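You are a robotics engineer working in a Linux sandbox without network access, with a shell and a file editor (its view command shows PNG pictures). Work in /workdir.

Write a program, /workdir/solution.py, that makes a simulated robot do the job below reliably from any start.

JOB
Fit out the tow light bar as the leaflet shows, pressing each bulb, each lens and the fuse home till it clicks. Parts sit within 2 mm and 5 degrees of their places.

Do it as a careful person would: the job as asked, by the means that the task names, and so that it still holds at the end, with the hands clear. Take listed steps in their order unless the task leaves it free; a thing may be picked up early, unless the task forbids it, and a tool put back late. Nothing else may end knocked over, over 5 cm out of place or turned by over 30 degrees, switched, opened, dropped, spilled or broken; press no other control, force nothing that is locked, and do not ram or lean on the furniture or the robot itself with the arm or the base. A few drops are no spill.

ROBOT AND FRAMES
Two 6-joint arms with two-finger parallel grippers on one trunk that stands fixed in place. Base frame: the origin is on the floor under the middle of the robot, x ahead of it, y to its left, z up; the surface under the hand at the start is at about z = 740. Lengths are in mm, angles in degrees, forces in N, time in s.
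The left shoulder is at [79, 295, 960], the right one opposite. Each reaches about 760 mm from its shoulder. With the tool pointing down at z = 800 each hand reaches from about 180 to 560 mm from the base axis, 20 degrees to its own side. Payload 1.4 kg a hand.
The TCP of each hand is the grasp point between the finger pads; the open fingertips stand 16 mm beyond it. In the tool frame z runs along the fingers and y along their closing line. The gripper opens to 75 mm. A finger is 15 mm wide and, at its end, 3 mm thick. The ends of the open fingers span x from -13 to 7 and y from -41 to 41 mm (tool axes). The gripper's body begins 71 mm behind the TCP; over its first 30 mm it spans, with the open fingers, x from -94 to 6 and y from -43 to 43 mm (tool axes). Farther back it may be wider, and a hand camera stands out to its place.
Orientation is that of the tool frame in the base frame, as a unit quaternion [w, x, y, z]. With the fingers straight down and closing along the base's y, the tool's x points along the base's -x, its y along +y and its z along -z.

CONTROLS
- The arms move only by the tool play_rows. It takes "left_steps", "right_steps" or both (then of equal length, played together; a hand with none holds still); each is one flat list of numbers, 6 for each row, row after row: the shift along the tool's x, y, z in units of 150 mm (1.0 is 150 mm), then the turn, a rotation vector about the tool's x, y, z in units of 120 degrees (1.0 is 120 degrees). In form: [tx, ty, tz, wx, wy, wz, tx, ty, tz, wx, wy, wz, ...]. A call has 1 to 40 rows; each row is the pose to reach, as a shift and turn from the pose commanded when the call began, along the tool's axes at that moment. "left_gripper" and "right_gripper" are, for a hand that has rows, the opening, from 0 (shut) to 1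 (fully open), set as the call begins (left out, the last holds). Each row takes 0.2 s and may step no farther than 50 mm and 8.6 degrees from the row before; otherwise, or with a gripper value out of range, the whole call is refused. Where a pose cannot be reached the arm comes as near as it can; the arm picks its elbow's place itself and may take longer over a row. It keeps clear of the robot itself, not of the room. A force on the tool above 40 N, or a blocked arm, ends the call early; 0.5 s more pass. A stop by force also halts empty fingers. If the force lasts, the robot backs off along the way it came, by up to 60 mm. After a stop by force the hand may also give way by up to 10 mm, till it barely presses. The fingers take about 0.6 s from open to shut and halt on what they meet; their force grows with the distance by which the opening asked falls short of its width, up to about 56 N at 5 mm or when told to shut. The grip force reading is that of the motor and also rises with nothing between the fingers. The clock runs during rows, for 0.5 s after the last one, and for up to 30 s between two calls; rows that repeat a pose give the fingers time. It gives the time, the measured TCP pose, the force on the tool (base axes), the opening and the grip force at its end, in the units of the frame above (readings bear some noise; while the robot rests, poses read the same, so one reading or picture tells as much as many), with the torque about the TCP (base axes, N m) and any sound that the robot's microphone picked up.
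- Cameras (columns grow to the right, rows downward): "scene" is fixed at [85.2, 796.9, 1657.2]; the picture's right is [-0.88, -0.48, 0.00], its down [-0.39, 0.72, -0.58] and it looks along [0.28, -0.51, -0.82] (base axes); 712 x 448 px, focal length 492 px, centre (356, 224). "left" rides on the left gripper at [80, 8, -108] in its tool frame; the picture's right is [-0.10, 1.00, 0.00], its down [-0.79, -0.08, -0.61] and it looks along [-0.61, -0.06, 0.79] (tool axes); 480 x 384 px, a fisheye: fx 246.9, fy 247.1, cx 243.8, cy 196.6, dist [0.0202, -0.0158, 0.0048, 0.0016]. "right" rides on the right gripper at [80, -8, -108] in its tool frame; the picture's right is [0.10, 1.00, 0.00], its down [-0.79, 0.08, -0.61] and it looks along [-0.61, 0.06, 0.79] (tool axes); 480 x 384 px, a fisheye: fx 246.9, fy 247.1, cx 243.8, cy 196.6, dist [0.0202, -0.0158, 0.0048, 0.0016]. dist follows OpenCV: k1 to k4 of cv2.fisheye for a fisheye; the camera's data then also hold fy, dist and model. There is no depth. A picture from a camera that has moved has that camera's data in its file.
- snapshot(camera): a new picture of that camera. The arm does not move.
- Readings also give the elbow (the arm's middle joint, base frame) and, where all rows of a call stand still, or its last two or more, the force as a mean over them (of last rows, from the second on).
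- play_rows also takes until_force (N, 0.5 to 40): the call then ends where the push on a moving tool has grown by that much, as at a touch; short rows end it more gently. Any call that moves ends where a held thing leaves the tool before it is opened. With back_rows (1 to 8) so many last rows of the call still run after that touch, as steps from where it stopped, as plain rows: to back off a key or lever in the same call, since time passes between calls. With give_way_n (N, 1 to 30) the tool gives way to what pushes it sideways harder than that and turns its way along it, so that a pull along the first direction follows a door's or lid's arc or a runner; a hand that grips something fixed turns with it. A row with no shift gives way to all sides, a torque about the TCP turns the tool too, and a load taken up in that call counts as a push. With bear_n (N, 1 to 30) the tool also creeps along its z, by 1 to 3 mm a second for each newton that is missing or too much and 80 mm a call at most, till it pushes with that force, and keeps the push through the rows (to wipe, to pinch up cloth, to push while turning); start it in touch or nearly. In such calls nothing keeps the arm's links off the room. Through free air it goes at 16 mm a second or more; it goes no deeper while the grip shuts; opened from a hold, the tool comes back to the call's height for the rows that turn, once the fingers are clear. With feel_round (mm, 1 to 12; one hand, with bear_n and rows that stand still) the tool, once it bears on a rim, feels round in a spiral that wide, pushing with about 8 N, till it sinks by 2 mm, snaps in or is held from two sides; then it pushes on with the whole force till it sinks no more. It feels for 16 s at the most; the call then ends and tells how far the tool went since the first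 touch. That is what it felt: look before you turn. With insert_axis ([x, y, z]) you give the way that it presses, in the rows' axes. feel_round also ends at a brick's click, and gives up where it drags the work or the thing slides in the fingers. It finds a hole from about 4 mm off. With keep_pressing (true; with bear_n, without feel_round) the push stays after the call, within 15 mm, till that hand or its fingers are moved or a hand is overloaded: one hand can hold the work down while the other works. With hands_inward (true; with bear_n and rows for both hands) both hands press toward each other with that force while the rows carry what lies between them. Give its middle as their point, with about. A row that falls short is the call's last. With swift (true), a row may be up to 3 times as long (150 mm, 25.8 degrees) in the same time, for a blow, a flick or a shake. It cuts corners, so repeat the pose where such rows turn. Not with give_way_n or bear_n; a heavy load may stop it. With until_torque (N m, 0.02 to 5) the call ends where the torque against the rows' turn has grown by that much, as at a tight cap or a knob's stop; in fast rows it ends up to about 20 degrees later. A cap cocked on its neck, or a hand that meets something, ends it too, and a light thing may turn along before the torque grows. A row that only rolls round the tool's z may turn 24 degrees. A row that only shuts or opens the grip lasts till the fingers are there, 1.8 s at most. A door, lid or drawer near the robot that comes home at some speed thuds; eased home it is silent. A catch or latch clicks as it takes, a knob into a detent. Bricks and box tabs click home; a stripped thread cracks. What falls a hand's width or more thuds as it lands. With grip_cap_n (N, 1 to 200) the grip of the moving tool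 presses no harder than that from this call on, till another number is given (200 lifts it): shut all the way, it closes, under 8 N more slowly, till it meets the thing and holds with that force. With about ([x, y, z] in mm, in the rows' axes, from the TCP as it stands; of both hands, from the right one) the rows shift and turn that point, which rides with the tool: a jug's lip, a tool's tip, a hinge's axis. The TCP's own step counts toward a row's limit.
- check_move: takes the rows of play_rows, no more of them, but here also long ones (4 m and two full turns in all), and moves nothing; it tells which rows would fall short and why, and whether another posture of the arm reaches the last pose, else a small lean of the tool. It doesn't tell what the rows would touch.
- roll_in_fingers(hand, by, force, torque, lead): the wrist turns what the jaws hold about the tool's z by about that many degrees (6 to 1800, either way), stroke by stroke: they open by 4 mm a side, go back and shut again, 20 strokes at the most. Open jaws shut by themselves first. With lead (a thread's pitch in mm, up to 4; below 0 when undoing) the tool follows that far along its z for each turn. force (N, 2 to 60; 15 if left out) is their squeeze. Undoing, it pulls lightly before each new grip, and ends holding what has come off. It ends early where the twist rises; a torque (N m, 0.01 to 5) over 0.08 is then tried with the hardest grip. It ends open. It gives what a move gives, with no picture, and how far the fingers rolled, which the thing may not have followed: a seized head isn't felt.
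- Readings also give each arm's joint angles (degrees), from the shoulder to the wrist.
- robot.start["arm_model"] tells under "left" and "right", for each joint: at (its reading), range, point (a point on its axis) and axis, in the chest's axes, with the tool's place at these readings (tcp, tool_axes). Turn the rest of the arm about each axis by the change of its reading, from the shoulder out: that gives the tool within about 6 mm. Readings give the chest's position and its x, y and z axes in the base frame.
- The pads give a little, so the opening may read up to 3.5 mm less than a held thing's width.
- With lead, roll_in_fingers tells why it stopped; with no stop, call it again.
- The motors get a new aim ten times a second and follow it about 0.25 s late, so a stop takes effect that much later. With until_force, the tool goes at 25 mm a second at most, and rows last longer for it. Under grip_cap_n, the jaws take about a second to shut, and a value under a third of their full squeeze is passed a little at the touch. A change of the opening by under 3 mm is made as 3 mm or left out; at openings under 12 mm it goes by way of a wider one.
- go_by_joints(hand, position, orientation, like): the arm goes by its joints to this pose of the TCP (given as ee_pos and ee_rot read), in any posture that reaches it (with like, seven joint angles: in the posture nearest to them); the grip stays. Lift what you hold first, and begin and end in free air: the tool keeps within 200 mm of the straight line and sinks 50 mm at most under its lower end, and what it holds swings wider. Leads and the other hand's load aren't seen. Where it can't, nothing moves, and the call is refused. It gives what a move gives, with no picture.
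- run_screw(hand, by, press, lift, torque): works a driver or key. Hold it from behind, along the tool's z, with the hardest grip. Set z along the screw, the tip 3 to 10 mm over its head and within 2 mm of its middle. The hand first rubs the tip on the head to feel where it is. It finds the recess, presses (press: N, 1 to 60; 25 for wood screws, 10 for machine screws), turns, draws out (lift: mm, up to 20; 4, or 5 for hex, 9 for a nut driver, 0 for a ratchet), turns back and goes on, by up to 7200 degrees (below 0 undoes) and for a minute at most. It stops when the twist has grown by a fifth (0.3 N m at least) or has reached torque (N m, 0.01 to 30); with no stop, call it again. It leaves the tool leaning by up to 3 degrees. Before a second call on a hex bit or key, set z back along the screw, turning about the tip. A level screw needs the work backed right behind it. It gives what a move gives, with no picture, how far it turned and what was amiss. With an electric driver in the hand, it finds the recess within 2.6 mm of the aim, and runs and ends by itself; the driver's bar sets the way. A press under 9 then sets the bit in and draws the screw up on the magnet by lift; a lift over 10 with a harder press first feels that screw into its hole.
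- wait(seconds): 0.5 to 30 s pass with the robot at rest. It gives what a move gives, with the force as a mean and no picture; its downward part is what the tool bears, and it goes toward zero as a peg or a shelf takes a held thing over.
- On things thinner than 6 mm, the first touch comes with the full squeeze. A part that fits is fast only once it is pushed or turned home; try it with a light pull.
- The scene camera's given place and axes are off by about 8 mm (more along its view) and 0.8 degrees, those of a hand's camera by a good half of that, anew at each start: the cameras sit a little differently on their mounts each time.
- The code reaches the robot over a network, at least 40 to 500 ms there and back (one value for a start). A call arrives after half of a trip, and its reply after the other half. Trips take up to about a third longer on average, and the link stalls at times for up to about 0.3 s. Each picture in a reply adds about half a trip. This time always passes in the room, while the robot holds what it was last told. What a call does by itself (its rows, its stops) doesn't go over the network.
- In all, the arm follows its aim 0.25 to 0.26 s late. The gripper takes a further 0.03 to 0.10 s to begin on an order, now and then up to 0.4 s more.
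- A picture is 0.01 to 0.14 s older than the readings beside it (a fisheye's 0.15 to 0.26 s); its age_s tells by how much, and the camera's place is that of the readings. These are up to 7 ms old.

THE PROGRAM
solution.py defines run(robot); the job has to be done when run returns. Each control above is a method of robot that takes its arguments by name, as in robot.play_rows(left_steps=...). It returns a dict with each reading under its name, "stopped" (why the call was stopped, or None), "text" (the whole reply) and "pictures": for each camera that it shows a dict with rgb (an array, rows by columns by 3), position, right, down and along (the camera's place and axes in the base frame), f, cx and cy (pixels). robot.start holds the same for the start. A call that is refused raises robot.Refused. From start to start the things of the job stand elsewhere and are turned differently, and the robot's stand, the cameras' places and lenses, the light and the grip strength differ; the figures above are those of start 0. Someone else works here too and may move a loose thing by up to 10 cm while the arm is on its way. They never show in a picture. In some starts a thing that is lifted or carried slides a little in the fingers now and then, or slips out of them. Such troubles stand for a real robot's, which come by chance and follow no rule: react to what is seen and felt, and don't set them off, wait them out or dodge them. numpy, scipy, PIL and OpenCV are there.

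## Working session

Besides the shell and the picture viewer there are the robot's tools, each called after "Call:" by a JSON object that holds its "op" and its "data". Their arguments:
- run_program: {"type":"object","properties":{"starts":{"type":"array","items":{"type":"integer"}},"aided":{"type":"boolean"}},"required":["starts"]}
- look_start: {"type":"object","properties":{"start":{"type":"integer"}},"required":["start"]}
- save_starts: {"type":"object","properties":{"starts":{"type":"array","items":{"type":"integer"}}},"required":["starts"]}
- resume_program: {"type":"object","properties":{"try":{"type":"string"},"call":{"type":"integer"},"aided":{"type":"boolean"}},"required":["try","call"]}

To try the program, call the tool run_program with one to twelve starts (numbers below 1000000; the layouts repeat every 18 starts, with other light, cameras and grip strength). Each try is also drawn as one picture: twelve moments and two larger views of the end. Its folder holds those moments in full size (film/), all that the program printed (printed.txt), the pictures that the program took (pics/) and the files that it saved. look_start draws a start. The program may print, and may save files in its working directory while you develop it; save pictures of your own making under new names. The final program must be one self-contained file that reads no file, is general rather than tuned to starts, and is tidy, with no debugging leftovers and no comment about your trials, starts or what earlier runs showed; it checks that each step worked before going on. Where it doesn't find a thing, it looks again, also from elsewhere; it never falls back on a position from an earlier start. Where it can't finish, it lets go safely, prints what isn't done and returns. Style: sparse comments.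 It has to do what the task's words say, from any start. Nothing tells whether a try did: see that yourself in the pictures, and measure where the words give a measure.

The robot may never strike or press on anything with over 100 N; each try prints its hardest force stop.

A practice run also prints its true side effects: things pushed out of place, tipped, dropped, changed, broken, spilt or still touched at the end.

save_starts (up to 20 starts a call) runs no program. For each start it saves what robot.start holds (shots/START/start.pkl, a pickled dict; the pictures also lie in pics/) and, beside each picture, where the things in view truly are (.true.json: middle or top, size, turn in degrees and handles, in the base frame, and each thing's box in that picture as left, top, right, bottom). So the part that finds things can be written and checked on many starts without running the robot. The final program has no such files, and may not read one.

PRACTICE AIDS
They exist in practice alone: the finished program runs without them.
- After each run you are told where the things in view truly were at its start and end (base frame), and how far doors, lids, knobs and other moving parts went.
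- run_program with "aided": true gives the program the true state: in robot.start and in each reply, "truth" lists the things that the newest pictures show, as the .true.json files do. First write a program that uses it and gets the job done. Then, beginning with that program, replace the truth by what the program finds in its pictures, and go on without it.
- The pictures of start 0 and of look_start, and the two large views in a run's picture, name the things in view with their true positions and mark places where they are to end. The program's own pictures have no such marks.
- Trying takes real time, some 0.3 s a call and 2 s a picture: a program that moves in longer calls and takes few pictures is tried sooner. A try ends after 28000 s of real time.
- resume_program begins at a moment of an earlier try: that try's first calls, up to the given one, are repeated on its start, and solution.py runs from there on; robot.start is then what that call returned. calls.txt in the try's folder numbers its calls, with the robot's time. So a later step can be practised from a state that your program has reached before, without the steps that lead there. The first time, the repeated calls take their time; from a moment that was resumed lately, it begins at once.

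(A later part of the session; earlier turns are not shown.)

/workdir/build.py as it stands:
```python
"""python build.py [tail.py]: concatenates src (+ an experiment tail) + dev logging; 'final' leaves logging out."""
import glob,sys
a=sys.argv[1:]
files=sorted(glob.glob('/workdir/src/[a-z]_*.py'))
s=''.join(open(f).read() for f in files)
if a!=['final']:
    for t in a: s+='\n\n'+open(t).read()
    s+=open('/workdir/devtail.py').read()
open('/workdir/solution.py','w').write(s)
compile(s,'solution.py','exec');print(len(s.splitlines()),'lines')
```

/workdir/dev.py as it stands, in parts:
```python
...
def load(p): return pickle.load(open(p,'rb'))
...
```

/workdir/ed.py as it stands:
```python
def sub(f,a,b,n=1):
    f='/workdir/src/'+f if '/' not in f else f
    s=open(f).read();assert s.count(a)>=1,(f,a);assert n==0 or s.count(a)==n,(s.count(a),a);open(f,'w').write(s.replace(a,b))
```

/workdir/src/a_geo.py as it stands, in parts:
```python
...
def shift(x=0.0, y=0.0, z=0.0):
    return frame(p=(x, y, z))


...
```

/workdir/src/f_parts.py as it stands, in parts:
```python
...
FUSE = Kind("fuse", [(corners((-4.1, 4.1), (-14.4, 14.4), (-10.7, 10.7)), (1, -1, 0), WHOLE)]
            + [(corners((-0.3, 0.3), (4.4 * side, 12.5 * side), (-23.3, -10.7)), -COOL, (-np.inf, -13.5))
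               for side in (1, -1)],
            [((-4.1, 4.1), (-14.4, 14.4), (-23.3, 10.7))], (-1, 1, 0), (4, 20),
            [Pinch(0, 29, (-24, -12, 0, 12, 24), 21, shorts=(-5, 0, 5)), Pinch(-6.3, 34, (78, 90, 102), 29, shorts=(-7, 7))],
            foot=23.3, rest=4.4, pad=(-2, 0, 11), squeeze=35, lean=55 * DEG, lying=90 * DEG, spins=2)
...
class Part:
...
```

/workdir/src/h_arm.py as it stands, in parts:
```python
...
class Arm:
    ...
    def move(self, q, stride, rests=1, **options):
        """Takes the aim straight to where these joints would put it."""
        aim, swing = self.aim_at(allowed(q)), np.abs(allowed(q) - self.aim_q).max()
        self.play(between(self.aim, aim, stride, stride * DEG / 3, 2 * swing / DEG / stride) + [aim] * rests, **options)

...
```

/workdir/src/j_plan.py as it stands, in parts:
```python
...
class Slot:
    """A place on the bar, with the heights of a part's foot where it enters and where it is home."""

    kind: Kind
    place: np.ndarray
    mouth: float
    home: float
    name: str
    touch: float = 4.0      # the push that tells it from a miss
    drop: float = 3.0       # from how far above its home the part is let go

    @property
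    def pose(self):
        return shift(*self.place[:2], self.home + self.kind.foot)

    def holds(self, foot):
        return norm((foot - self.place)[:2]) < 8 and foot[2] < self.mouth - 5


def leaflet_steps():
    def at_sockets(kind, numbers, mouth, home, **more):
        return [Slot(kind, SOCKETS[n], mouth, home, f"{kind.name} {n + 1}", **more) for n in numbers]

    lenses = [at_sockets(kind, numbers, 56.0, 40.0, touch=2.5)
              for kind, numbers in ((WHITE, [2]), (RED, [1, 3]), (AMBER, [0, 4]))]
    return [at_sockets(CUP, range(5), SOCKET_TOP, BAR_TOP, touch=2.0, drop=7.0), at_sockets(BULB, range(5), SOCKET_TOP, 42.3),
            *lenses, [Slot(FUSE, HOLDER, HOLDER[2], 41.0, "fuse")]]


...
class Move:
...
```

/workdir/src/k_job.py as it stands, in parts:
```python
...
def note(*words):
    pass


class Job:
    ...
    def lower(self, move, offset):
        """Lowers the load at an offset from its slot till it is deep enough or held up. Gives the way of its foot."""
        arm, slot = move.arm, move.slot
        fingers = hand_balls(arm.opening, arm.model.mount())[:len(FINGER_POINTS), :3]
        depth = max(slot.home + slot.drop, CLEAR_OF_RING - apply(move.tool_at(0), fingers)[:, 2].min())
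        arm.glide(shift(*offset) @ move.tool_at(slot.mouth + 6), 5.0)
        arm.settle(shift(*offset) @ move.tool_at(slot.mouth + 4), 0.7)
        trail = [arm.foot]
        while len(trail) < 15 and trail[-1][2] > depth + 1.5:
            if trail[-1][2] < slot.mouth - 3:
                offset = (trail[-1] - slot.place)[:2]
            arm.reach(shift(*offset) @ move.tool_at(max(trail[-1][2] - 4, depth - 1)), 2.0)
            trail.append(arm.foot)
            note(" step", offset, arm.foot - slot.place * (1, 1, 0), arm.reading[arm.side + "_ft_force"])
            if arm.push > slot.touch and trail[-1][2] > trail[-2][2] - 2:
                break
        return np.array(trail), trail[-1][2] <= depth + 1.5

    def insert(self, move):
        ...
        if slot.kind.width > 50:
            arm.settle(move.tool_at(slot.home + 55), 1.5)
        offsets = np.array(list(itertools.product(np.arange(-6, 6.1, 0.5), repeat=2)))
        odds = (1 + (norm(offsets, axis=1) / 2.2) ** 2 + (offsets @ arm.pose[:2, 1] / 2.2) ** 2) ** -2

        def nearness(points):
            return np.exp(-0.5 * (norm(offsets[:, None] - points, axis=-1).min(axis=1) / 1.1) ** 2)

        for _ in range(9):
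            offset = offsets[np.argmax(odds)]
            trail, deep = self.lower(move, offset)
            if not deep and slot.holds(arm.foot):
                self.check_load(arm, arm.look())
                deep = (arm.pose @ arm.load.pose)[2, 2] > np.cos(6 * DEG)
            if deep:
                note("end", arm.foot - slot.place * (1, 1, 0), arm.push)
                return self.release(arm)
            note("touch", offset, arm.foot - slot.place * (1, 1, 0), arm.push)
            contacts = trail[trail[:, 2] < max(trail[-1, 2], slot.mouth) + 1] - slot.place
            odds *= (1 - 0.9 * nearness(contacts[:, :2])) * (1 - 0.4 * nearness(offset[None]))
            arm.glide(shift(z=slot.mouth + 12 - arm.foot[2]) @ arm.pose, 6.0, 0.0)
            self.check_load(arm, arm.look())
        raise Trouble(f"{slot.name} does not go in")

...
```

```bash
cd /workdir; python - <<'E'
import pickle,numpy as np
s,log=pickle.load(open('runs/024_start18/calls.pkl','rb'))
for i in range(226,234):
    n,kw,r=log[i-1]
    print(i,n,{k:(v if not isinstance(v,list) else np.round(np.array(v).reshape(-1,6)*np.repeat([150,120],3),1).tolist()) for k,v in kw.items()})
    print(r['text'][:900] if i in (229,230) else '')
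    print([ (t['name'],t) for t in r.get('truth',[]) if 'fuse' in t['name']])
E
cat runs/024_start18/printed.txt | tail; ls runs/024_start18/pics | tail -20; sed -n 1,200p src/f_parts.py
```

```text
226 play_rows {'right_steps': [[1.1, 0.2, 0.7, -0.0, -0.0, 0.0], [2.3, 0.3, 1.4, -0.1, -0.0, 0.0], [3.4, 0.5, 2.1, -0.1, -0.0, 0.0], [3.4, 0.5, 2.1, -0.1, -0.0, 0.0]]}

[('green fuse', {'name': 'green fuse', 'centre': [557.0, -61.0, 809.0], 'size': [29.0, 9.0, 34.0], 'yaw': 90.0, 'tilt': 1, 'foot_top_z': [792.0, 826.0]})]
227 play_rows {'right_steps': [[1.8, 0.1, 0.9, 0.0, 0.0, 0.0], [3.6, 0.2, 1.8, 0.0, 0.1, 0.0], [3.6, 0.2, 1.8, 0.0, 0.1, 0.0]]}

[('green fuse', {'name': 'green fuse', 'centre': [557.0, -61.0, 806.0], 'size': [29.0, 9.0, 34.0], 'yaw': 90.0, 'tilt': 1, 'foot_top_z': [789.0, 824.0]})]
228 play_rows {'right_steps': [[1.2, 0.1, 0.6, 0.0, -0.0, 0.0], [2.4, 0.1, 1.1, 0.0, -0.0, 0.0], [3.6, 0.2, 1.7, 0.0, -0.1, 0.0], [3.6, 0.2, 1.7, 0.0, -0.1, 0.0]]}

[('green fuse', {'name': 'green fuse', 'centre': [557.0, -60.0, 803.0], 'size': [29.0, 9.0, 34.0], 'yaw': 90.0, 'tilt': 0, 'foot_top_z': [786.0, 820.0]})]
229 play_rows {'right_steps': [[-1.9, -0.3, -1.2, -0.1, 0.1, -0.2], [-1.9, -0.3, -1.2, -0.1, 0.1, -0.2]]}
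t: 447.3
left_ee_pos: [186.7, 573.4, 969.0]
left_ee_rot: [0.074, -0.536, 0.84, 0.047]
left_ft_force: [1.0, 0.2, 0.2]
left_torque: [0.0, 0.0, 0.01]
left_grip_width: 6.2
left_grasp_force: 0.0
left_joint angles: [-65.1, 6.7, 0.0, 99.0, 64.3, 90.0, 0.0]
left_elbow: [81.0, 346.1, 1221.9]
right_ee_pos: [542.8, -56.6, 817.4]
right_ee_rot: [0.526, -0.013, 0.85, -0.016]
right_ft_force: [-0.3, 0.4, 0.2]
right_torque: [-0.01, 0.04, 0.0]
right_grip_width: 28.2
right_grasp_force: 31.5
right_joint angles: [34.9, 42.2, 0.0, 108.9, -29.7, 121.5, 15.2]
right_elbow: [222.1, -187.1, 1155.0]
right joints allow a turn about the tool's z of: [100.0, -130.0]
chest position: [-0.0, -0.2, 960.1]
chest axes: [[1.0, 0.0, 0.0], [0.0, 1.0, 0.0], [0.0, 0.0, 1.0]]
[('green fuse', {'name': 'green fuse', 'centre': [557.0, -60.0, 803.0], 'size': [29.0, 9.0, 34.0], 'yaw': 90.0, 'tilt': 0, 'foot_top_z': [786.0, 820.0]})]
230 play_rows {'right_steps': [[0.0, 0.0, 0.0, -0.0, -0.0, -0.0], [0.0, 0.0, 0.0, -0.0, -0.0, -0.0], [0.0, 0.0, 0.0, -0.0, -0.0, -0.0], [0.0, 0.0, 0.0, -0.0, -0.0, -0.0]], 'right_gripper': 0.536}
t: 448.4
left_ee_pos: [186.9, 573.6, 968.8]
left_ee_rot: [0.074, -0.536, 0.84, 0.047]
left_ft_force: [0.1, -0.9, 0.3]
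left_mean force: [-0.07, 0.1, -0.04]
left_torque: [0.0, 0.0, 0.0]
left_grip_width: 6.2
left_grasp_force: 0.0
left_joint angles: [-65.1, 6.8, 0.0, 99.0, 64.2, 90.0, 0.0]
left_elbow: [82.1, 345.7, 1222.0]
right_ee_pos: [540.9, -48.0, 821.2]
right_ee_rot: [0.521, -0.023, 0.853, 0.006]
right_ft_force: [-0.5, 0.0, 0.3]
right_mean force: [-7.69, -4.47, 5.83]
right_torque: [0.0, 0.03, 0.05]
right_grip_width: 44.2
right_grasp_force: 0.0
right_joint angles: [35.1, 41.4, 0.0, 108.9, -28.8, 118.9, 15.6]
right_elbow: [219.1, -188.0, 1158.1]
right joints allow a turn about the tool's z of: [100.0, -130.0]
chest position: [-0.0, -0.2, 960.1]
chest axes: [[1.0, 0.0, 0.0], [0.0, 1.0, 0.0], [0.0, 0.0, 1.0]]
stops so far: 1, the hardest at 146 N
stopped in row 1 (right hand): the force on 
[('green fuse', {'name': 'green fuse', 'centre': [537.0, -50.0, 786.0], 'size': [29.0, 9.0, 34.0], 'yaw': 91.0, 'tilt': 69, 'foot_top_z': [775.0, 796.0]})]
231 play_rows {'left_steps': [[-1.6, 0.8, 1.6, -0.1, 0.1, -0.1], [-1.6, 0.8, 1.6, -0.1, 0.1, -0.1]]}

[('green fuse', {'name': 'green fuse', 'centre': [525.0, -50.0, 784.0], 'size': [29.0, 9.0, 34.0], 'yaw': 90.0, 'tilt': 90, 'foot_top_z': [780.0, 789.0]})]
232 play_rows {'right_steps': [[0.0, -0.0, 0.0, 0.0, 0.0, -0.0], [0.0, -0.0, 0.0, 0.0, 0.0, -0.0]]}

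[('green fuse', {'name': 'green fuse', 'centre': [525.0, -50.0, 784.0], 'size': [29.0, 9.0, 34.0], 'yaw': 90.0, 'tilt': 90, 'foot_top_z': [780.0, 789.0]})]
233 play_rows {'right_steps': [[-6.7, -0.2, -3.4, 0.0, 0.0, -0.0], [-13.4, -0.4, -6.9, 0.0, 0.0, -0.0], [-20.1, -0.6, -10.3, 0.0, 0.0, -0.0], [-26.8, -0.8, -13.8, 0.0, 0.0, -0.0], [-26.8, -0.8, -13.8, 0.0, 0.0, -0.0]]}

[('green fuse', {'name': 'green fuse', 'centre': [525.0, -50.0, 784.0], 'size': [29.0, 9.0, 34.0], 'yaw': 90.0, 'tilt': 90, 'foot_top_z': [780.0, 789.0]})]
Stopped: no fuse could be fitted
Not fitted: fuse
745_left.json
745_left.png
747_left.json
747_left.png
750_right.json
750_right.png
752_right.json
752_right.png
755_right.json
755_right.png
757_right.json
757_right.png
759_right.json
759_right.png
761_right.json
761_right.png
763_right.json
763_right.png
766_right.json
766_right.png


# --------------------------------------------------------------- the parts

class Solid:
    """A prism with round corners, given by its extents in the frame of a pose."""

    def __init__(self, pose, xs, ys, zs, radius=0.0):
        low, high = np.array([xs, ys, zs], float).T
        self.into, self.half, self.radius = inv(pose @ shift(*(low + high) / 2)), (high - low) / 2, radius

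    def local(self, points):
        return points @ self.into[:3, :3].T + self.into[:3, 3]

    def distance(self, points):
        x, y, z = np.moveaxis(np.abs(self.local(points)) - self.half + (self.radius, self.radius, 0), -1, 0)
        side = np.hypot(np.maximum(x, 0), np.maximum(y, 0)) + np.minimum(np.maximum(x, y), 0) - self.radius
        return np.hypot(np.maximum(side, 0), np.maximum(z, 0)) + np.minimum(np.maximum(side, z), 0)

    def hides(self, eye, points, margin=0.0):
        start = self.local(eye)
        way = self.local(points) - start + 1e-9
        middle, half = -start / way, (self.half + margin - 0.2 * self.radius) / np.abs(way)
        return (middle - half).max(axis=-1).clip(0) < (middle + half).min(axis=-1).clip(None, 1)


def rod(radius, low, high):
    return (-radius, radius), (-radius, radius), (low, high), radius


def lathe(*profile):
    return np.vstack([circle(radius, 40, z) for radius, z in profile])


@dataclass
class Pinch:
    """Ways to take a part as it lies that will do to move it across the table."""

    along: float            # the middle of the pinch on the part's axis
    width: float
    headings: tuple = tuple(range(0, 180, 15))
    breadth: float = 0.0    # how much a skew widens it
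    slopes: tuple = (0,)
    shorts: tuple = (0,)    # how far short of the middle the fingers may stay


@dataclass(eq=False)
class Kind:
    """A kind of part in one attitude on the table. Its z points up once it is fitted."""

    name: str
    pieces: list            # convex point sets, the colour mix that rises outward, the heights that show
    bodies: list
    tint: tuple             # the mix of log colours that tells it from the wood
    blob: tuple             # least and most radius of that colour from above
    pinches: list           # the first is the one square to its axis
    foot: float             # how far its lower end is under the origin
    rest: float             # height of the origin on the table
    pad: tuple              # where the pinch sits between the fingers
    squeeze: float
    lean: float = 20 * DEG  # the tool's best angle to its axis
    lying: float = 0.0
    spins: int = 24
    skew: float = 0.01      # how freely it turns between the pads, other than round their line
    wobble: float = 0.01    # how far it may tilt as it rests
    close_up: list = None
    righted: "Kind" = None  # if it has fallen over, what a quarter turn makes of it

    @property
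    def upright(self):
        return self.righted.upright if self.righted else self

    @property
    def sideways(self):
        return np.sin(self.lying) > 0.5

    @property
    def width(self):
        return self.pinches[0].width

    @property
    def shapes(self):
        return [points for points, _, _ in self.pieces]

    @property
    def hull(self):
        return np.vstack(self.shapes + [circle(body[3], 40, body[2][0]) for body in self.bodies if len(body) > 3])

    @property
    def top(self):
        return max(body[2][1] for body in self.bodies)

    @property
    def slack(self):
        """How it may sit in the fingers, by the axes of SIGHT: as usual, after sliding, and when taken askew."""
        skew = self.skew
        slack = np.array([(1, 0.3, 1, skew, 0.025, skew), (4, 0.3, 4, skew, 0.1, skew),
                          (1.5, 0.3, 1.5, 6 * skew, 0.025, 6 * skew)])
        if self.sideways:   # the picture of a slim part tells little of its depth and pitch
            slack[:, 2:5] = 0.05, 0.002, 0.002
        return slack

    def resting(self, x, y, yaw=0.0):
        return shift(x, y, self.rest) @ spin(yaw) @ frame(rot([0, self.lying, 0]))

    def righting(self):
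        """Its pose just over the table, a quarter turn nearer to upright."""
        turned = frame(rot([0, self.lying - 88 * DEG, 0]))
        return shift(z=1.5 - apply(turned, self.hull)[:, 2].min()) @ turned

    def outline(self, view, pose):
        rows = []
        for points, mix, (low, high) in self.pieces:
            edges = silhouette(view.eye(pose), points, mix, 1.5)
            rows.append(edges[(edges[:, 2] > low) & (edges[:, 2] < high)])
        return np.vstack(rows)

    def details(self, view, pose):
        """The edges that show from close by, against any background."""
        return np.vstack([silhouette(view.eye(pose), points, GREY, 1.5) for points in self.close_up or self.shapes])


def lens(name, mix, tint):
    dome = lathe((25.6, -16), (25.6, 5.7), (24.1, 14.8), (20.5, 25.5), (14.9, 34.3), (8.5, 39.2))
    return Kind(name, [(dome, mix, WHOLE)], [rod(25.6, -16, 18), rod(22, 18, 32), rod(15, 32, 41)], tint, (11, 40),
                [Pinch(0, 51, shorts=(0, 8))], foot=16.0, rest=16.0, pad=(0, 0, 9.5), squeeze=30)


def fallen(righted, lying, rest, pinch, **more):
    return replace(righted, righted=righted, lying=lying * DEG, lean=(lying - 38) * DEG, rest=rest, pinches=[pinch],
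                   spins=24 if lying == 180 else 2, **more)


def fallen_lens(kind):
    on_side = fallen(kind, 105, 26.7, Pinch(-3, 51, (-10, 0, 10), 20), pad=(0, 0, 5))
    return on_side, fallen(on_side, 180, 41.0, Pinch(-3, 51), wobble=0.15)


WHOLE = (-np.inf, np.inf)
PALE = (0, 0, 1)
WHITE = lens("white lens", -COOL, PALE)
RED = lens("red lens", (-0.6, 0.6, 0), (1, -1, 0))
AMBER = lens("amber lens", (-0.5, 0, 0.5), (0, 1, -1))
CUP = Kind("cup", [(lathe((21.9, 3)), -COOL, WHOLE)], [rod(21.9, -14, 3)], None, None,
           [Pinch(0, 43, shorts=(0, 7, 12))], foot=14.0, rest=14.0, pad=(0, 0, 8), squeeze=30,
           close_up=[lathe((21.7, 3)), lathe((20.1, 3)), lathe((21.6, 3), (21.6, -14))])
CUP_ON_EDGE = fallen(CUP, 90, 21.9, Pinch(-5.5, 43, (-10, 0, 10), 17), tint=PALE, blob=(4, 20),
                     pieces=[(lathe((21.9, 3), (21.9, -14)), -COOL, WHOLE)])
CUP_OVERTURNED = fallen(CUP_ON_EDGE, 180, 3.0, Pinch(-5.5, 43, shorts=(0, 7)), tint=None,
                        pieces=[(lathe((21.9, -14)), -COOL, WHOLE)])
BULB = Kind("bulb", [(lathe((6, -16.5), (10.9, -7.5), (12.5, -1.5), (12.3, 3.5), (10.8, 8.5), (8, 12.5), (1.5, 14.8)),
                      -COOL, (-15, np.inf)),
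                     (lathe((6.4, -30.5), (6.6, -16.5)), (-0.3, -0.7, 0.7), (-np.inf, -17.5))],
            [rod(12.5, -9, 9), rod(8, -30.5, 15)], PALE, (5, 18),
            [Pinch(0, 25, range(-45, 46, 15), slopes=range(-30, 31, 15), shorts=(-4, 0, 4)),
             Pinch(-8, 46, (75, 90, 105), shorts=(-4, 0, 4))],
            foot=30.5, rest=12.5, pad=(-1, 0, 5), squeeze=25, lean=45 * DEG, lying=79 * DEG, skew=0.035,
            close_up=[lathe((6.6, -15), (7.4, -13), (8.3, -11), (9.4, -9), (10.6, -7), (11.6, -4.8), (12.2, -2), (12.25, 2),
                            (12.05, 6), (11.5, 8), (10.6, 10), (9.1, 12), (5.5, 14.4), (1.5, 15.4)),
                      lathe((6.9, -30.5), (6.9, -15))])
FUSE = Kind("fuse", [(corners((-4.1, 4.1), (-14.4, 14.4), (-10.7, 10.7)), (1, -1, 0), WHOLE)]
            + [(corners((-0.3, 0.3), (4.4 * side, 12.5 * side), (-23.3, -10.7)), -COOL, (-np.inf, -13.5))
               for side in (1, -1)],
            [((-4.1, 4.1), (-14.4, 14.4), (-23.3, 10.7))], (-1, 1, 0), (4, 20),
            [Pinch(0, 29, (-24, -12, 0, 12, 24), 21, shorts=(-5, 0, 5)), Pinch(-6.3, 34, (78, 90, 102), 29, shorts=(-7, 7))],
            foot=23.3, rest=4.4, pad=(-2, 0, 11), squeeze=35, lean=55 * DEG, lying=90 * DEG, spins=2)
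FUSE_THICKNESS = 8.2
KINDS = CUP, BULB, WHITE, RED, AMBER, FUSE
FALLEN = CUP_ON_EDGE, CUP_OVERTURNED, *fallen_lens(WHITE), *fallen_lens(RED), *fallen_lens(AMBER)


@dataclass(eq=False)
class Part:
    kind: Kind
    pose: np.ndarray
    belief: float = 0.0
    clarity: float = 0.0    # how well the latest views showed its pose

    @property
    def place(self):
        return self.pose[:3, 3]

    @property
    def yaw(self):
        return np.arctan2(-self.pose[0, 1], self.pose[1, 1])

    @property
    def on_bar(self):
        return self.place[2] > BAR_TOP + 8

    def solids(self):
        return [Solid(self.pose, *body) for body in self.kind.bodies]

    def is_like(self, other):
        turned = self.kind.sideways and abs(wrap(self.yaw - other.yaw)) > 25 * DEG
        return self.kind is other.kind and norm(self.place - other.place) < 7 and not turned

    def overlaps(self, other):
        return norm((self.place - other.place)[:2]) < 0.4 * (self.kind.width + other.kind.width)
```

```bash
cd /workdir; cat an42.py; python an42.py 024; python an42.py 023; cat tr.py
```

```text
from tr import *
for r in sorted(glob.glob('runs/02[1-9]_*')):
    lines=[l.split() for l in open(r+'/log.txt') if l.strip()];cur=None;ends=[]
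    for w in lines:
        if w[1]=='MOVE': cur=w[2];lean=w[-1]
        if w[1]=='end' and cur=='fuse': ends.append((int(w[0]),lean))
    if not ends or (sys.argv[1:] and r[5:8] not in sys.argv[1:]): continue
    S,L=load(r+'/calls.pkl');ST=load(r+'/states.pkl');B=barframe(ST)
    for k,lean in ends:
        while L[k-1][0]!='play_rows': k-=1
        n,kw,x=L[k-1];side='left' if 'left_steps' in kw else 'right';s=ST[k][side];P=s['pose']@s['load'][1];c=(P@[0,0,-6.3,1])[:3]
        def tru(j):
            T=[t for t in truths(L[j][2],B) if t[0]=='fuse'];return (f(T[0][1]-(0,-245,0)).replace('.0',''),T[0][2]) if T else None
        print(r[5:],lean,'est',f(c-(0,-245,0)),'true',*tru(k-1),'F',f(x[side+'_ft_force']),'after',*tru(k+4))
024_start18 63.00 est [0.6 0.7 61.5] true [-3 0 62] 0 F [-0.2 0.0 0.2] after [-35 10 43] 90
024_start19 71.00 est [-1.2 1.2 59.8] true [-4 1 62] 1 F [-0.1 0.3 1.4] after [0 0 59] 1
024_start24 71.00 est [-0.3 0.4 61.0] true [-4 1 62] 1 F [-0.8 -0.3 0.2] after [0 0 60] 1
024_start26 55.00 est [0.7 1.5 61.2] true [-4 2 63] 0 F [0.5 -1.7 0.8] after [0 0 58] 2
024_start27 55.00 est [-0.4 -0.8 59.7] true [3 -2 61] 0 F [0.3 0.4 0.7] after [64 -10 10] 90
024_start27 59.00 est [-1.4 -0.0 62.1] true [0 0 64] 0 F [-3.9 -0.4 4.0] after [0 0 64] 1
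024_start29 63.00 est [-0.5 0.4 59.7] true [3 0 61] 1 F [-0.3 0.5 -0.3] after [-1 0 59] 2
024_start31 55.00 est [-0.1 0.3 62.2] true [4 1 65] 0 F [-0.1 -0.6 0.1] after [0 0 59] 1
024_start32 59.00 est [-0.9 -0.8 59.4] true [-4 -1 60] 0 F [0.3 -0.1 0.0] after [-1 0 61] 3
024_start34 67.00 est [2.2 0.7 64.2] true [0 0 66] 1 F [-4.3 1.0 5.2] after [0 0 66] 1
024_start35 71.00 est [-0.8 1.1 62.1] true [-3 1 64] 1 F [0.5 0.5 0.4] after [-1 0 61] 3
023_start21 67.00 est [-0.4 0.2 64.0] true [0 0 67] 0 F [-5.2 -1.3 5.7] after [0 0 67] 0
023_start22 71.00 est [-1.2 -0.1 64.7] true [0 0 67] 0 F [-5.0 -0.1 4.4] after [0 0 67] 0
023_start24 71.00 est [0.4 -0.3 63.5] true [0 0 66] 0 F [-6.6 0.6 6.0] after [0 0 66] 0
023_start26 55.00 est [-0.5 0.3 60.9] true [-1 2 62] 1 F [-0.1 0.1 0.4] after [0 0 59] 1
023_start27 55.00 est [0.1 -0.5 60.6] true [0 0 62] 0 F [-3.8 -0.6 5.1] after [0 0 62] 0
023_start28 71.00 est [0.7 -1.6 60.0] true [2 -1 62] 0 F [-0.9 0.0 -0.3] after [0 0 58] 2
023_start30 71.00 est [-0.0 -0.7 62.1] true [0 0 66] 1 F [-6.0 -0.9 5.7] after [0 0 66] 1
023_start31 67.00 est [-0.2 -0.3 61.6] true [0 0 67] 0 F [-5.9 -0.9 3.9] after [0 0 67] 1
023_start32 63.00 est [-0.7 0.1 59.2] true [2 1 60] 1 F [0.5 0.4 -0.1] after [10 0 61] 38
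023_start33 71.00 est [0.5 0.0 64.3] true [0 0 66] 0 F [-4.0 -0.6 4.6] after [0 0 66] 0
023_start34 63.00 est [1.2 0.9 64.4] true [0 0 66] 0 F [-6.6 1.0 5.0] after [0 0 66] 0
023_start35 67.00 est [0.3 0.0 64.4] true [0 0 66] 0 F [-4.8 0.8 4.4] after [0 0 66] 0
"""python tr.py RUN a b: per-call trace with the truth of the held/nearest part"""
from dev import *
np.set_printoptions(precision=1)
NAME={'reflector':'cup','push-in':'bulb','amber':'amber lens','red':'red lens','white':'white lens','green':'fuse'}
CZ={'cup':-5.5,'bulb':-7.7,'fuse':-6.3}
def barframe(ST):
    b=ST[max(ST)]['base'];p=-b[:3,3];return shift(-(510 if p[0]<535 else 560),-(round((p[1]-35)/50)*50+35),-741)
def truths(r,B): return [(NAME[t['name'].split()[0]],apply(B,np.array([t['centre']]))[0],t['tilt'],t['yaw']) for t in r.get('truth',[]) if t['name'].split()[0] in NAME]
def f(v): return '['+' '.join(f'{x:.1f}' for x in v)+']'
if __name__=='__main__':
  run=sys.argv[1];S,L=load(f'runs/{run}/calls.pkl');ST=load(f'runs/{run}/states.pkl');B=barframe(ST)
  notes={}
  for l in open(f'runs/{run}/log.txt'):
    if l.strip(): notes.setdefault(int(l.split()[0]),[]).append(l.split(None,1)[1].strip())
  for a,b in zip(sys.argv[2::2],sys.argv[3::2]):
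   for k in range(int(a)-1,int(b)):
    n,kw,r=L[k];extra=' | '.join(x[:60] for x in notes.get(k+1,[]) if x.split()[0] not in('step','touch'))
    if n!='play_rows': print(k+1,n,extra);continue
    side='left' if 'left_steps' in kw else 'right';s=ST.get(k+1,ST[k])[side];ld=s['load'] or ST[k][side]['load'];T=truths(r,B)
    c=(s['pose']@ld[1]@[0,0,CZ.get(ld[0],12.5),1])[:3] if ld else s['pose'][:3,3]
    T=[t for t in T if not ld or t[0]==ld[0]];t=min(T,key=lambda t:norm(t[1]-c)) if T else None
    o=np.array([0,0,0]) if abs(c[0])>25 else np.array([0,-245 if c[1]<-215 else round(c[1]/85)*85,0])
    tilt=f(untwist(s['pose']@ld[1])[3:5]/DEG) if ld and (s['pose']@ld[1])[2,2]>.7 else ''
    print(k+1,side[0],f(c-o),tilt,'true',*((t[0][:3] if not ld else '',f(t[1]-o).replace('.0',''),t[2]) if t else ()),'F',f(r[side+'_ft_force']),'w',r[side+'_grip_width'],'SNAP'*('heard' in r['text']),(r['stopped'] or '')[15:50],extra[:40] if not extra.startswith('press') else '')
    if k+1==int(b): print()
```

```bash
cd /workdir; grep -l "stops so far" -r runs/*/calls.txt | head; python - <<'E'
import pickle,glob,re
for f in sorted(glob.glob('runs/02[1-4]_*/calls.pkl')):
    s,log=pickle.load(open(f,'rb'))
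    for i,(n,kw,r) in enumerate(log):
        if r.get('stopped'):
            print(f.split('/')[1],i+1,r['stopped'][:150], re.findall('stops so far.*',r['text']))
E
```

```text
021_start19 366 stopped in row 5 (left hand): the held thing left the tool; the commanded pose is now the measured one []
021_start19 521 stopped in row 3 (left hand): the arm was blocked; the commanded pose is now the measured one ['stops so far: 1']
021_start19 522 stopped in row 2 (left hand): the arm was blocked; the commanded pose is now the measured one ['stops so far: 2']
021_start23 888 stopped in row 5 (right hand): the arm was blocked (hand on something outside); the commanded pose is now the measured one ['stops so far: 1']
021_start29 597 stopped in row 2 (right hand): the arm was blocked (hand on something outside); the commanded pose is now the measured one ['stops so far: 1']
022_start12 113 stopped in row 5 (right hand): the arm was blocked (hand on something outside); the commanded pose is now the measured one ['stops so far: 1']
023_start34 517 stopped in row 5 (right hand): the held thing left the tool; the commanded pose is now the measured one []
024_start18 230 stopped in row 1 (right hand): the force on the tool passed its limit at 146 N (the readings are from after the stop); the commanded pose is now the m ['stops so far: 1, the hardest at 146 N']
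```

```bash
cd /workdir; python an42.py 021 022; for r in runs/02[1-4]_*; do python - $r <<'E'
import sys
r=sys.argv[1];cur=None;out=[];pr=[]
for l in open(r+'/log.txt'):
    w=l.split()
    if len(w)<2: continue
    if w[1]=='MOVE': cur=w[2]
    if cur=='fuse' and w[1]=='step':
        z=float(w[6].strip(']'));fz=float(w[-1].strip(']'))
        if z<54: out.append(f'{z:.0f}:{fz:.1f}')
    if cur=='fuse' and w[1]=='press' and w[-1]=='True': pr.append(w[2])
if out: print(r[5:],' '.join(out),'snap',pr)
E
done
```

```text
021_start18 63.00 est [0.2 -0.9 60.7] true [0 0 62] 0 F [-5.9 -1.7 5.2] after [0 0 62] 0
021_start19 55.00 est [-0.2 -0.1 62.3] true [1 0 64] 3 F [-3.5 1.3 4.8] after [1 0 64] 3
021_start20 71.00 est [-0.4 0.3 60.5] true [1 0 62] 3 F [-2.2 0.0 1.9] after [1 0 62] 3
021_start23 67.00 est [0.7 -0.1 61.7] true [0 0 66] 0 F [-5.4 0.1 4.7] after [0 0 66] 0
021_start25 67.00 est [-0.4 -0.1 61.2] true [0 0 63] 0 F [-4.2 0.2 2.6] after [0 0 63] 0
021_start29 71.00 est [-0.2 0.2 63.5] true [0 0 66] 0 F [-5.6 1.3 4.3] after [0 0 66] 0
021_start30 71.00 est [0.3 0.2 63.0] true [0 0 67] 1 F [-4.5 -0.3 4.2] after [0 0 67] 1
022_start0 59.00 est [-0.0 -0.5 61.5] true [1 0 63] 2 F [-3.5 -2.5 3.7] after [0 0 63] 2
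022_start1 59.00 est [-0.8 0.7 59.3] true [3 1 60] 1 F [0.0 -0.2 0.4] after [0 0 58] 2
022_start11 63.00 est [1.1 -0.6 62.9] true [0 0 66] 1 F [-4.4 0.7 4.8] after [0 0 66] 1
022_start12 71.00 est [0.4 0.5 62.9] true [0 0 67] 0 F [-5.9 -0.5 4.4] after [0 0 67] 0
022_start14 67.00 est [-0.6 -0.4 61.4] true [0 0 62] 0 F [-6.3 -1.0 5.0] after [0 0 62] 0
022_start16 67.00 est [0.0 0.7 61.6] true [0 0 64] 0 F [-3.4 0.4 2.9] after [0 0 64] 0
022_start17 71.00 est [0.1 -0.6 61.5] true [0 0 63] 0 F [0.0 -0.8 -0.1] after [0 0 63] 0
022_start2 63.00 est [0.9 -0.4 61.1] true [1 0 62] 3 F [-6.6 -1.4 5.0] after [1 0 62] 3
022_start5 67.00 est [-0.1 -0.0 58.9] true [2 -1 63] 1 F [0.1 0.2 1.3] after [0 0 59] 1
022_start6 71.00 est [-2.2 -1.0 61.4] true [-2 0 61] 1 F [-0.7 -0.4 -0.1] after [0 0 60] 1
022_start8 55.00 est [0.8 -0.2 64.7] true [0 0 66] 1 F [-4.2 -1.5 4.1] after [0 0 66] 1
022_start9 55.00 est [0.3 0.1 61.2] true [0 0 62] 1 F [-4.9 -0.4 4.8] after [0 0 62] 1
021_start18 52:-0.6 49:0.7 48:1.9 47:3.9 44:5.2 snap ['16.00']
021_start19 52:0.8 49:0.6 46:1.9 45:4.8 snap ['24.00']
021_start20 51:-0.5 46:-0.8 44:1.9 snap ['20.00']
021_start23 53:-0.9 49:-0.4 47:1.1 46:3.0 45:4.7 snap []
021_start25 50:-0.1 48:2.5 47:3.8 44:2.6 snap ['20.00']
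021_start29 53:0.4 49:1.3 48:2.4 46:4.3 snap ['20.00']
021_start30 54:0.5 50:1.0 47:0.5 46:4.2 snap []
022_start0 51:-0.5 48:1.4 47:3.7 44:3.7 snap ['12.00']
022_start1 53:0.4 52:2.3 52:6.4 48:0.4 46:0.7 42:0.4 snap ['16.00']
022_start11 52:0.5 49:-0.1 48:1.5 46:4.8 snap ['16.00']
022_start12 49:0.3 47:1.2 46:4.4 snap ['20.00']
022_start14 54:0.6 50:0.1 49:4.0 46:1.0 44:5.0 snap ['16.00']
022_start16 54:1.0 50:0.4 48:2.6 46:2.5 45:2.9 snap ['12.00']
022_start17 51:-0.2 47:-0.2 44:-0.1 snap ['12.00']
022_start2 50:2.0 49:3.5 47:3.9 44:5.0 snap ['16.00']
022_start5 50:0.2 47:0.9 42:1.3 snap ['16.00']
022_start6 51:2.2 50:2.9 49:6.3 52:-0.4 52:-0.3 50:1.0 49:3.3 49:5.5 53:1.6 50:0.0 44:-0.1 snap ['36.00']
022_start8 51:-1.0 50:1.5 48:3.4 48:4.1 snap ['20.00']
022_start9 50:1.1 49:2.6 47:3.7 44:4.8 snap ['16.00']
023_start21 52:-0.1 48:1.7 47:5.7 snap ['20.00']
023_start22 54:0.3 49:1.8 48:4.4 snap ['20.00']
023_start24 54:0.0 52:0.9 49:0.7 48:1.1 46:6.0 snap ['16.00']
023_start26 52:-0.7 49:-0.5 44:0.4 snap ['16.00']
023_start27 50:0.5 49:2.4 48:3.9 44:5.1 snap ['16.00']
023_start28 54:1.1 50:0.7 46:-0.1 43:-0.3 snap ['12.00']
023_start30 51:0.8 48:0.1 46:3.9 45:5.7 snap ['20.00']
023_start31 53:-0.3 50:-0.1 47:-0.9 45:3.9 snap ['20.00']
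023_start32 49:-0.7 47:0.4 42:-0.1 snap []
023_start33 50:0.5 48:0.7 47:4.6 snap ['12.00']
023_start34 51:0.1 50:1.4 48:2.9 47:5.0 snap ['20.00']
023_start35 54:0.0 50:0.8 49:0.9 47:4.4 snap ['20.00']
024_start18 50:0.5 48:0.9 44:0.2 snap []
024_start19 50:0.3 46:-0.1 43:1.4 snap ['20.00']
024_start24 54:0.7 50:1.0 46:0.1 44:0.2 snap ['24.00']
024_start26 52:0.4 49:-0.2 44:0.8 snap ['12.00']
024_start27 53:1.5 53:2.7 53:4.2 51:0.8 47:-0.8 43:0.7 53:-0.2 49:1.7 48:2.8 45:4.0 snap ['16.00']
024_start29 51:0.4 47:0.8 43:-0.3 snap ['20.00']
024_start31 50:0.6 45:0.1 snap ['16.00']
024_start32 50:0.1 46:1.5 42:0.0 snap ['28.00']
024_start34 54:-0.2 51:0.4 50:0.4 48:2.5 47:5.2 snap ['20.00']
024_start35 53:-0.2 49:-0.1 45:0.4 snap ['20.00']
```

```bash
cd /workdir; cp -r src bak/src8; python - <<'E'
from ed import sub
sub('j_plan.py','''    drop: float = 3.0       # from how far above its home the part is let go
''','''    drop: float = 3.0       # from how far above its home the part is let go
    drag: float = 0.0       # the force which shows that its contacts have taken the part
''')
sub('j_plan.py','''41.0, "fuse")]]''','''41.0, "fuse", drag=2.4)]]''')
sub('h_arm.py','''    @property
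    def push(self):
        return self.reading[self.side + "_ft_force"][2]
''','''    @property
    def force(self):
        return np.array(self.reading[self.side + "_ft_force"])
''')
sub('k_job.py','''        for _ in range(9):
            offset = offsets[np.argmax(odds)]
''','''        for tries_left in range(9, -1, -1):
            offset = offsets[np.argmax(odds)] * (tries_left > 0)
''')
sub('k_job.py','''            if deep:
                note("end"''','''            if deep and (norm(arm.force) >= slot.drag or not tries_left):
                note("end"''')
E
sed -i 's/arm\.push/arm.force[2]/g; s/arm.reading\[arm.side + "_ft_force"\]/arm.force/g' src/k_job.py; grep -n "push\b" src/*.py | grep -v '"""'; 
cat > x8.py <<'E'
# experiment: the fuse only, which is put in off-centre
_begin = Job.begin
def begin(self):
    _begin(self)
    self.steps = [self.steps[-1]]
    self.scene.fitted += [Part(s.kind, s.pose) for s in leaflet_steps()[4]]
    self.planner.rescuing = lambda steps: Move(np.inf)
    return True
Job.begin = begin
_lower = Job.lower
ONCE = []
def lower(self, move, offset):
    arm = move.arm
    if move.slot.kind is FUSE and not ONCE:
        ONCE.append(2.6 if int(abs(arm.robot.start['left_ee_pos'][0] * 10)) % 2 else -2.8)
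        note("OFFSET", ONCE[0])
        bias = shift(x=-ONCE[0])
        _tool_at = Move.tool_at
        look = Job.check_load
        def check(self, arm, view=None):
            return look(self, arm, None)
        Job.check_load = check
        arm.load.pose = inv(arm.pose) @ bias @ arm.pose @ arm.load.pose
    return _lower(self, move, offset)
Job.lower = lower
E
python build.py x8.py
```

```text
src/j_plan.py:19:    touch: float = 4.0      # the push that tells it from a miss
1911 lines
```

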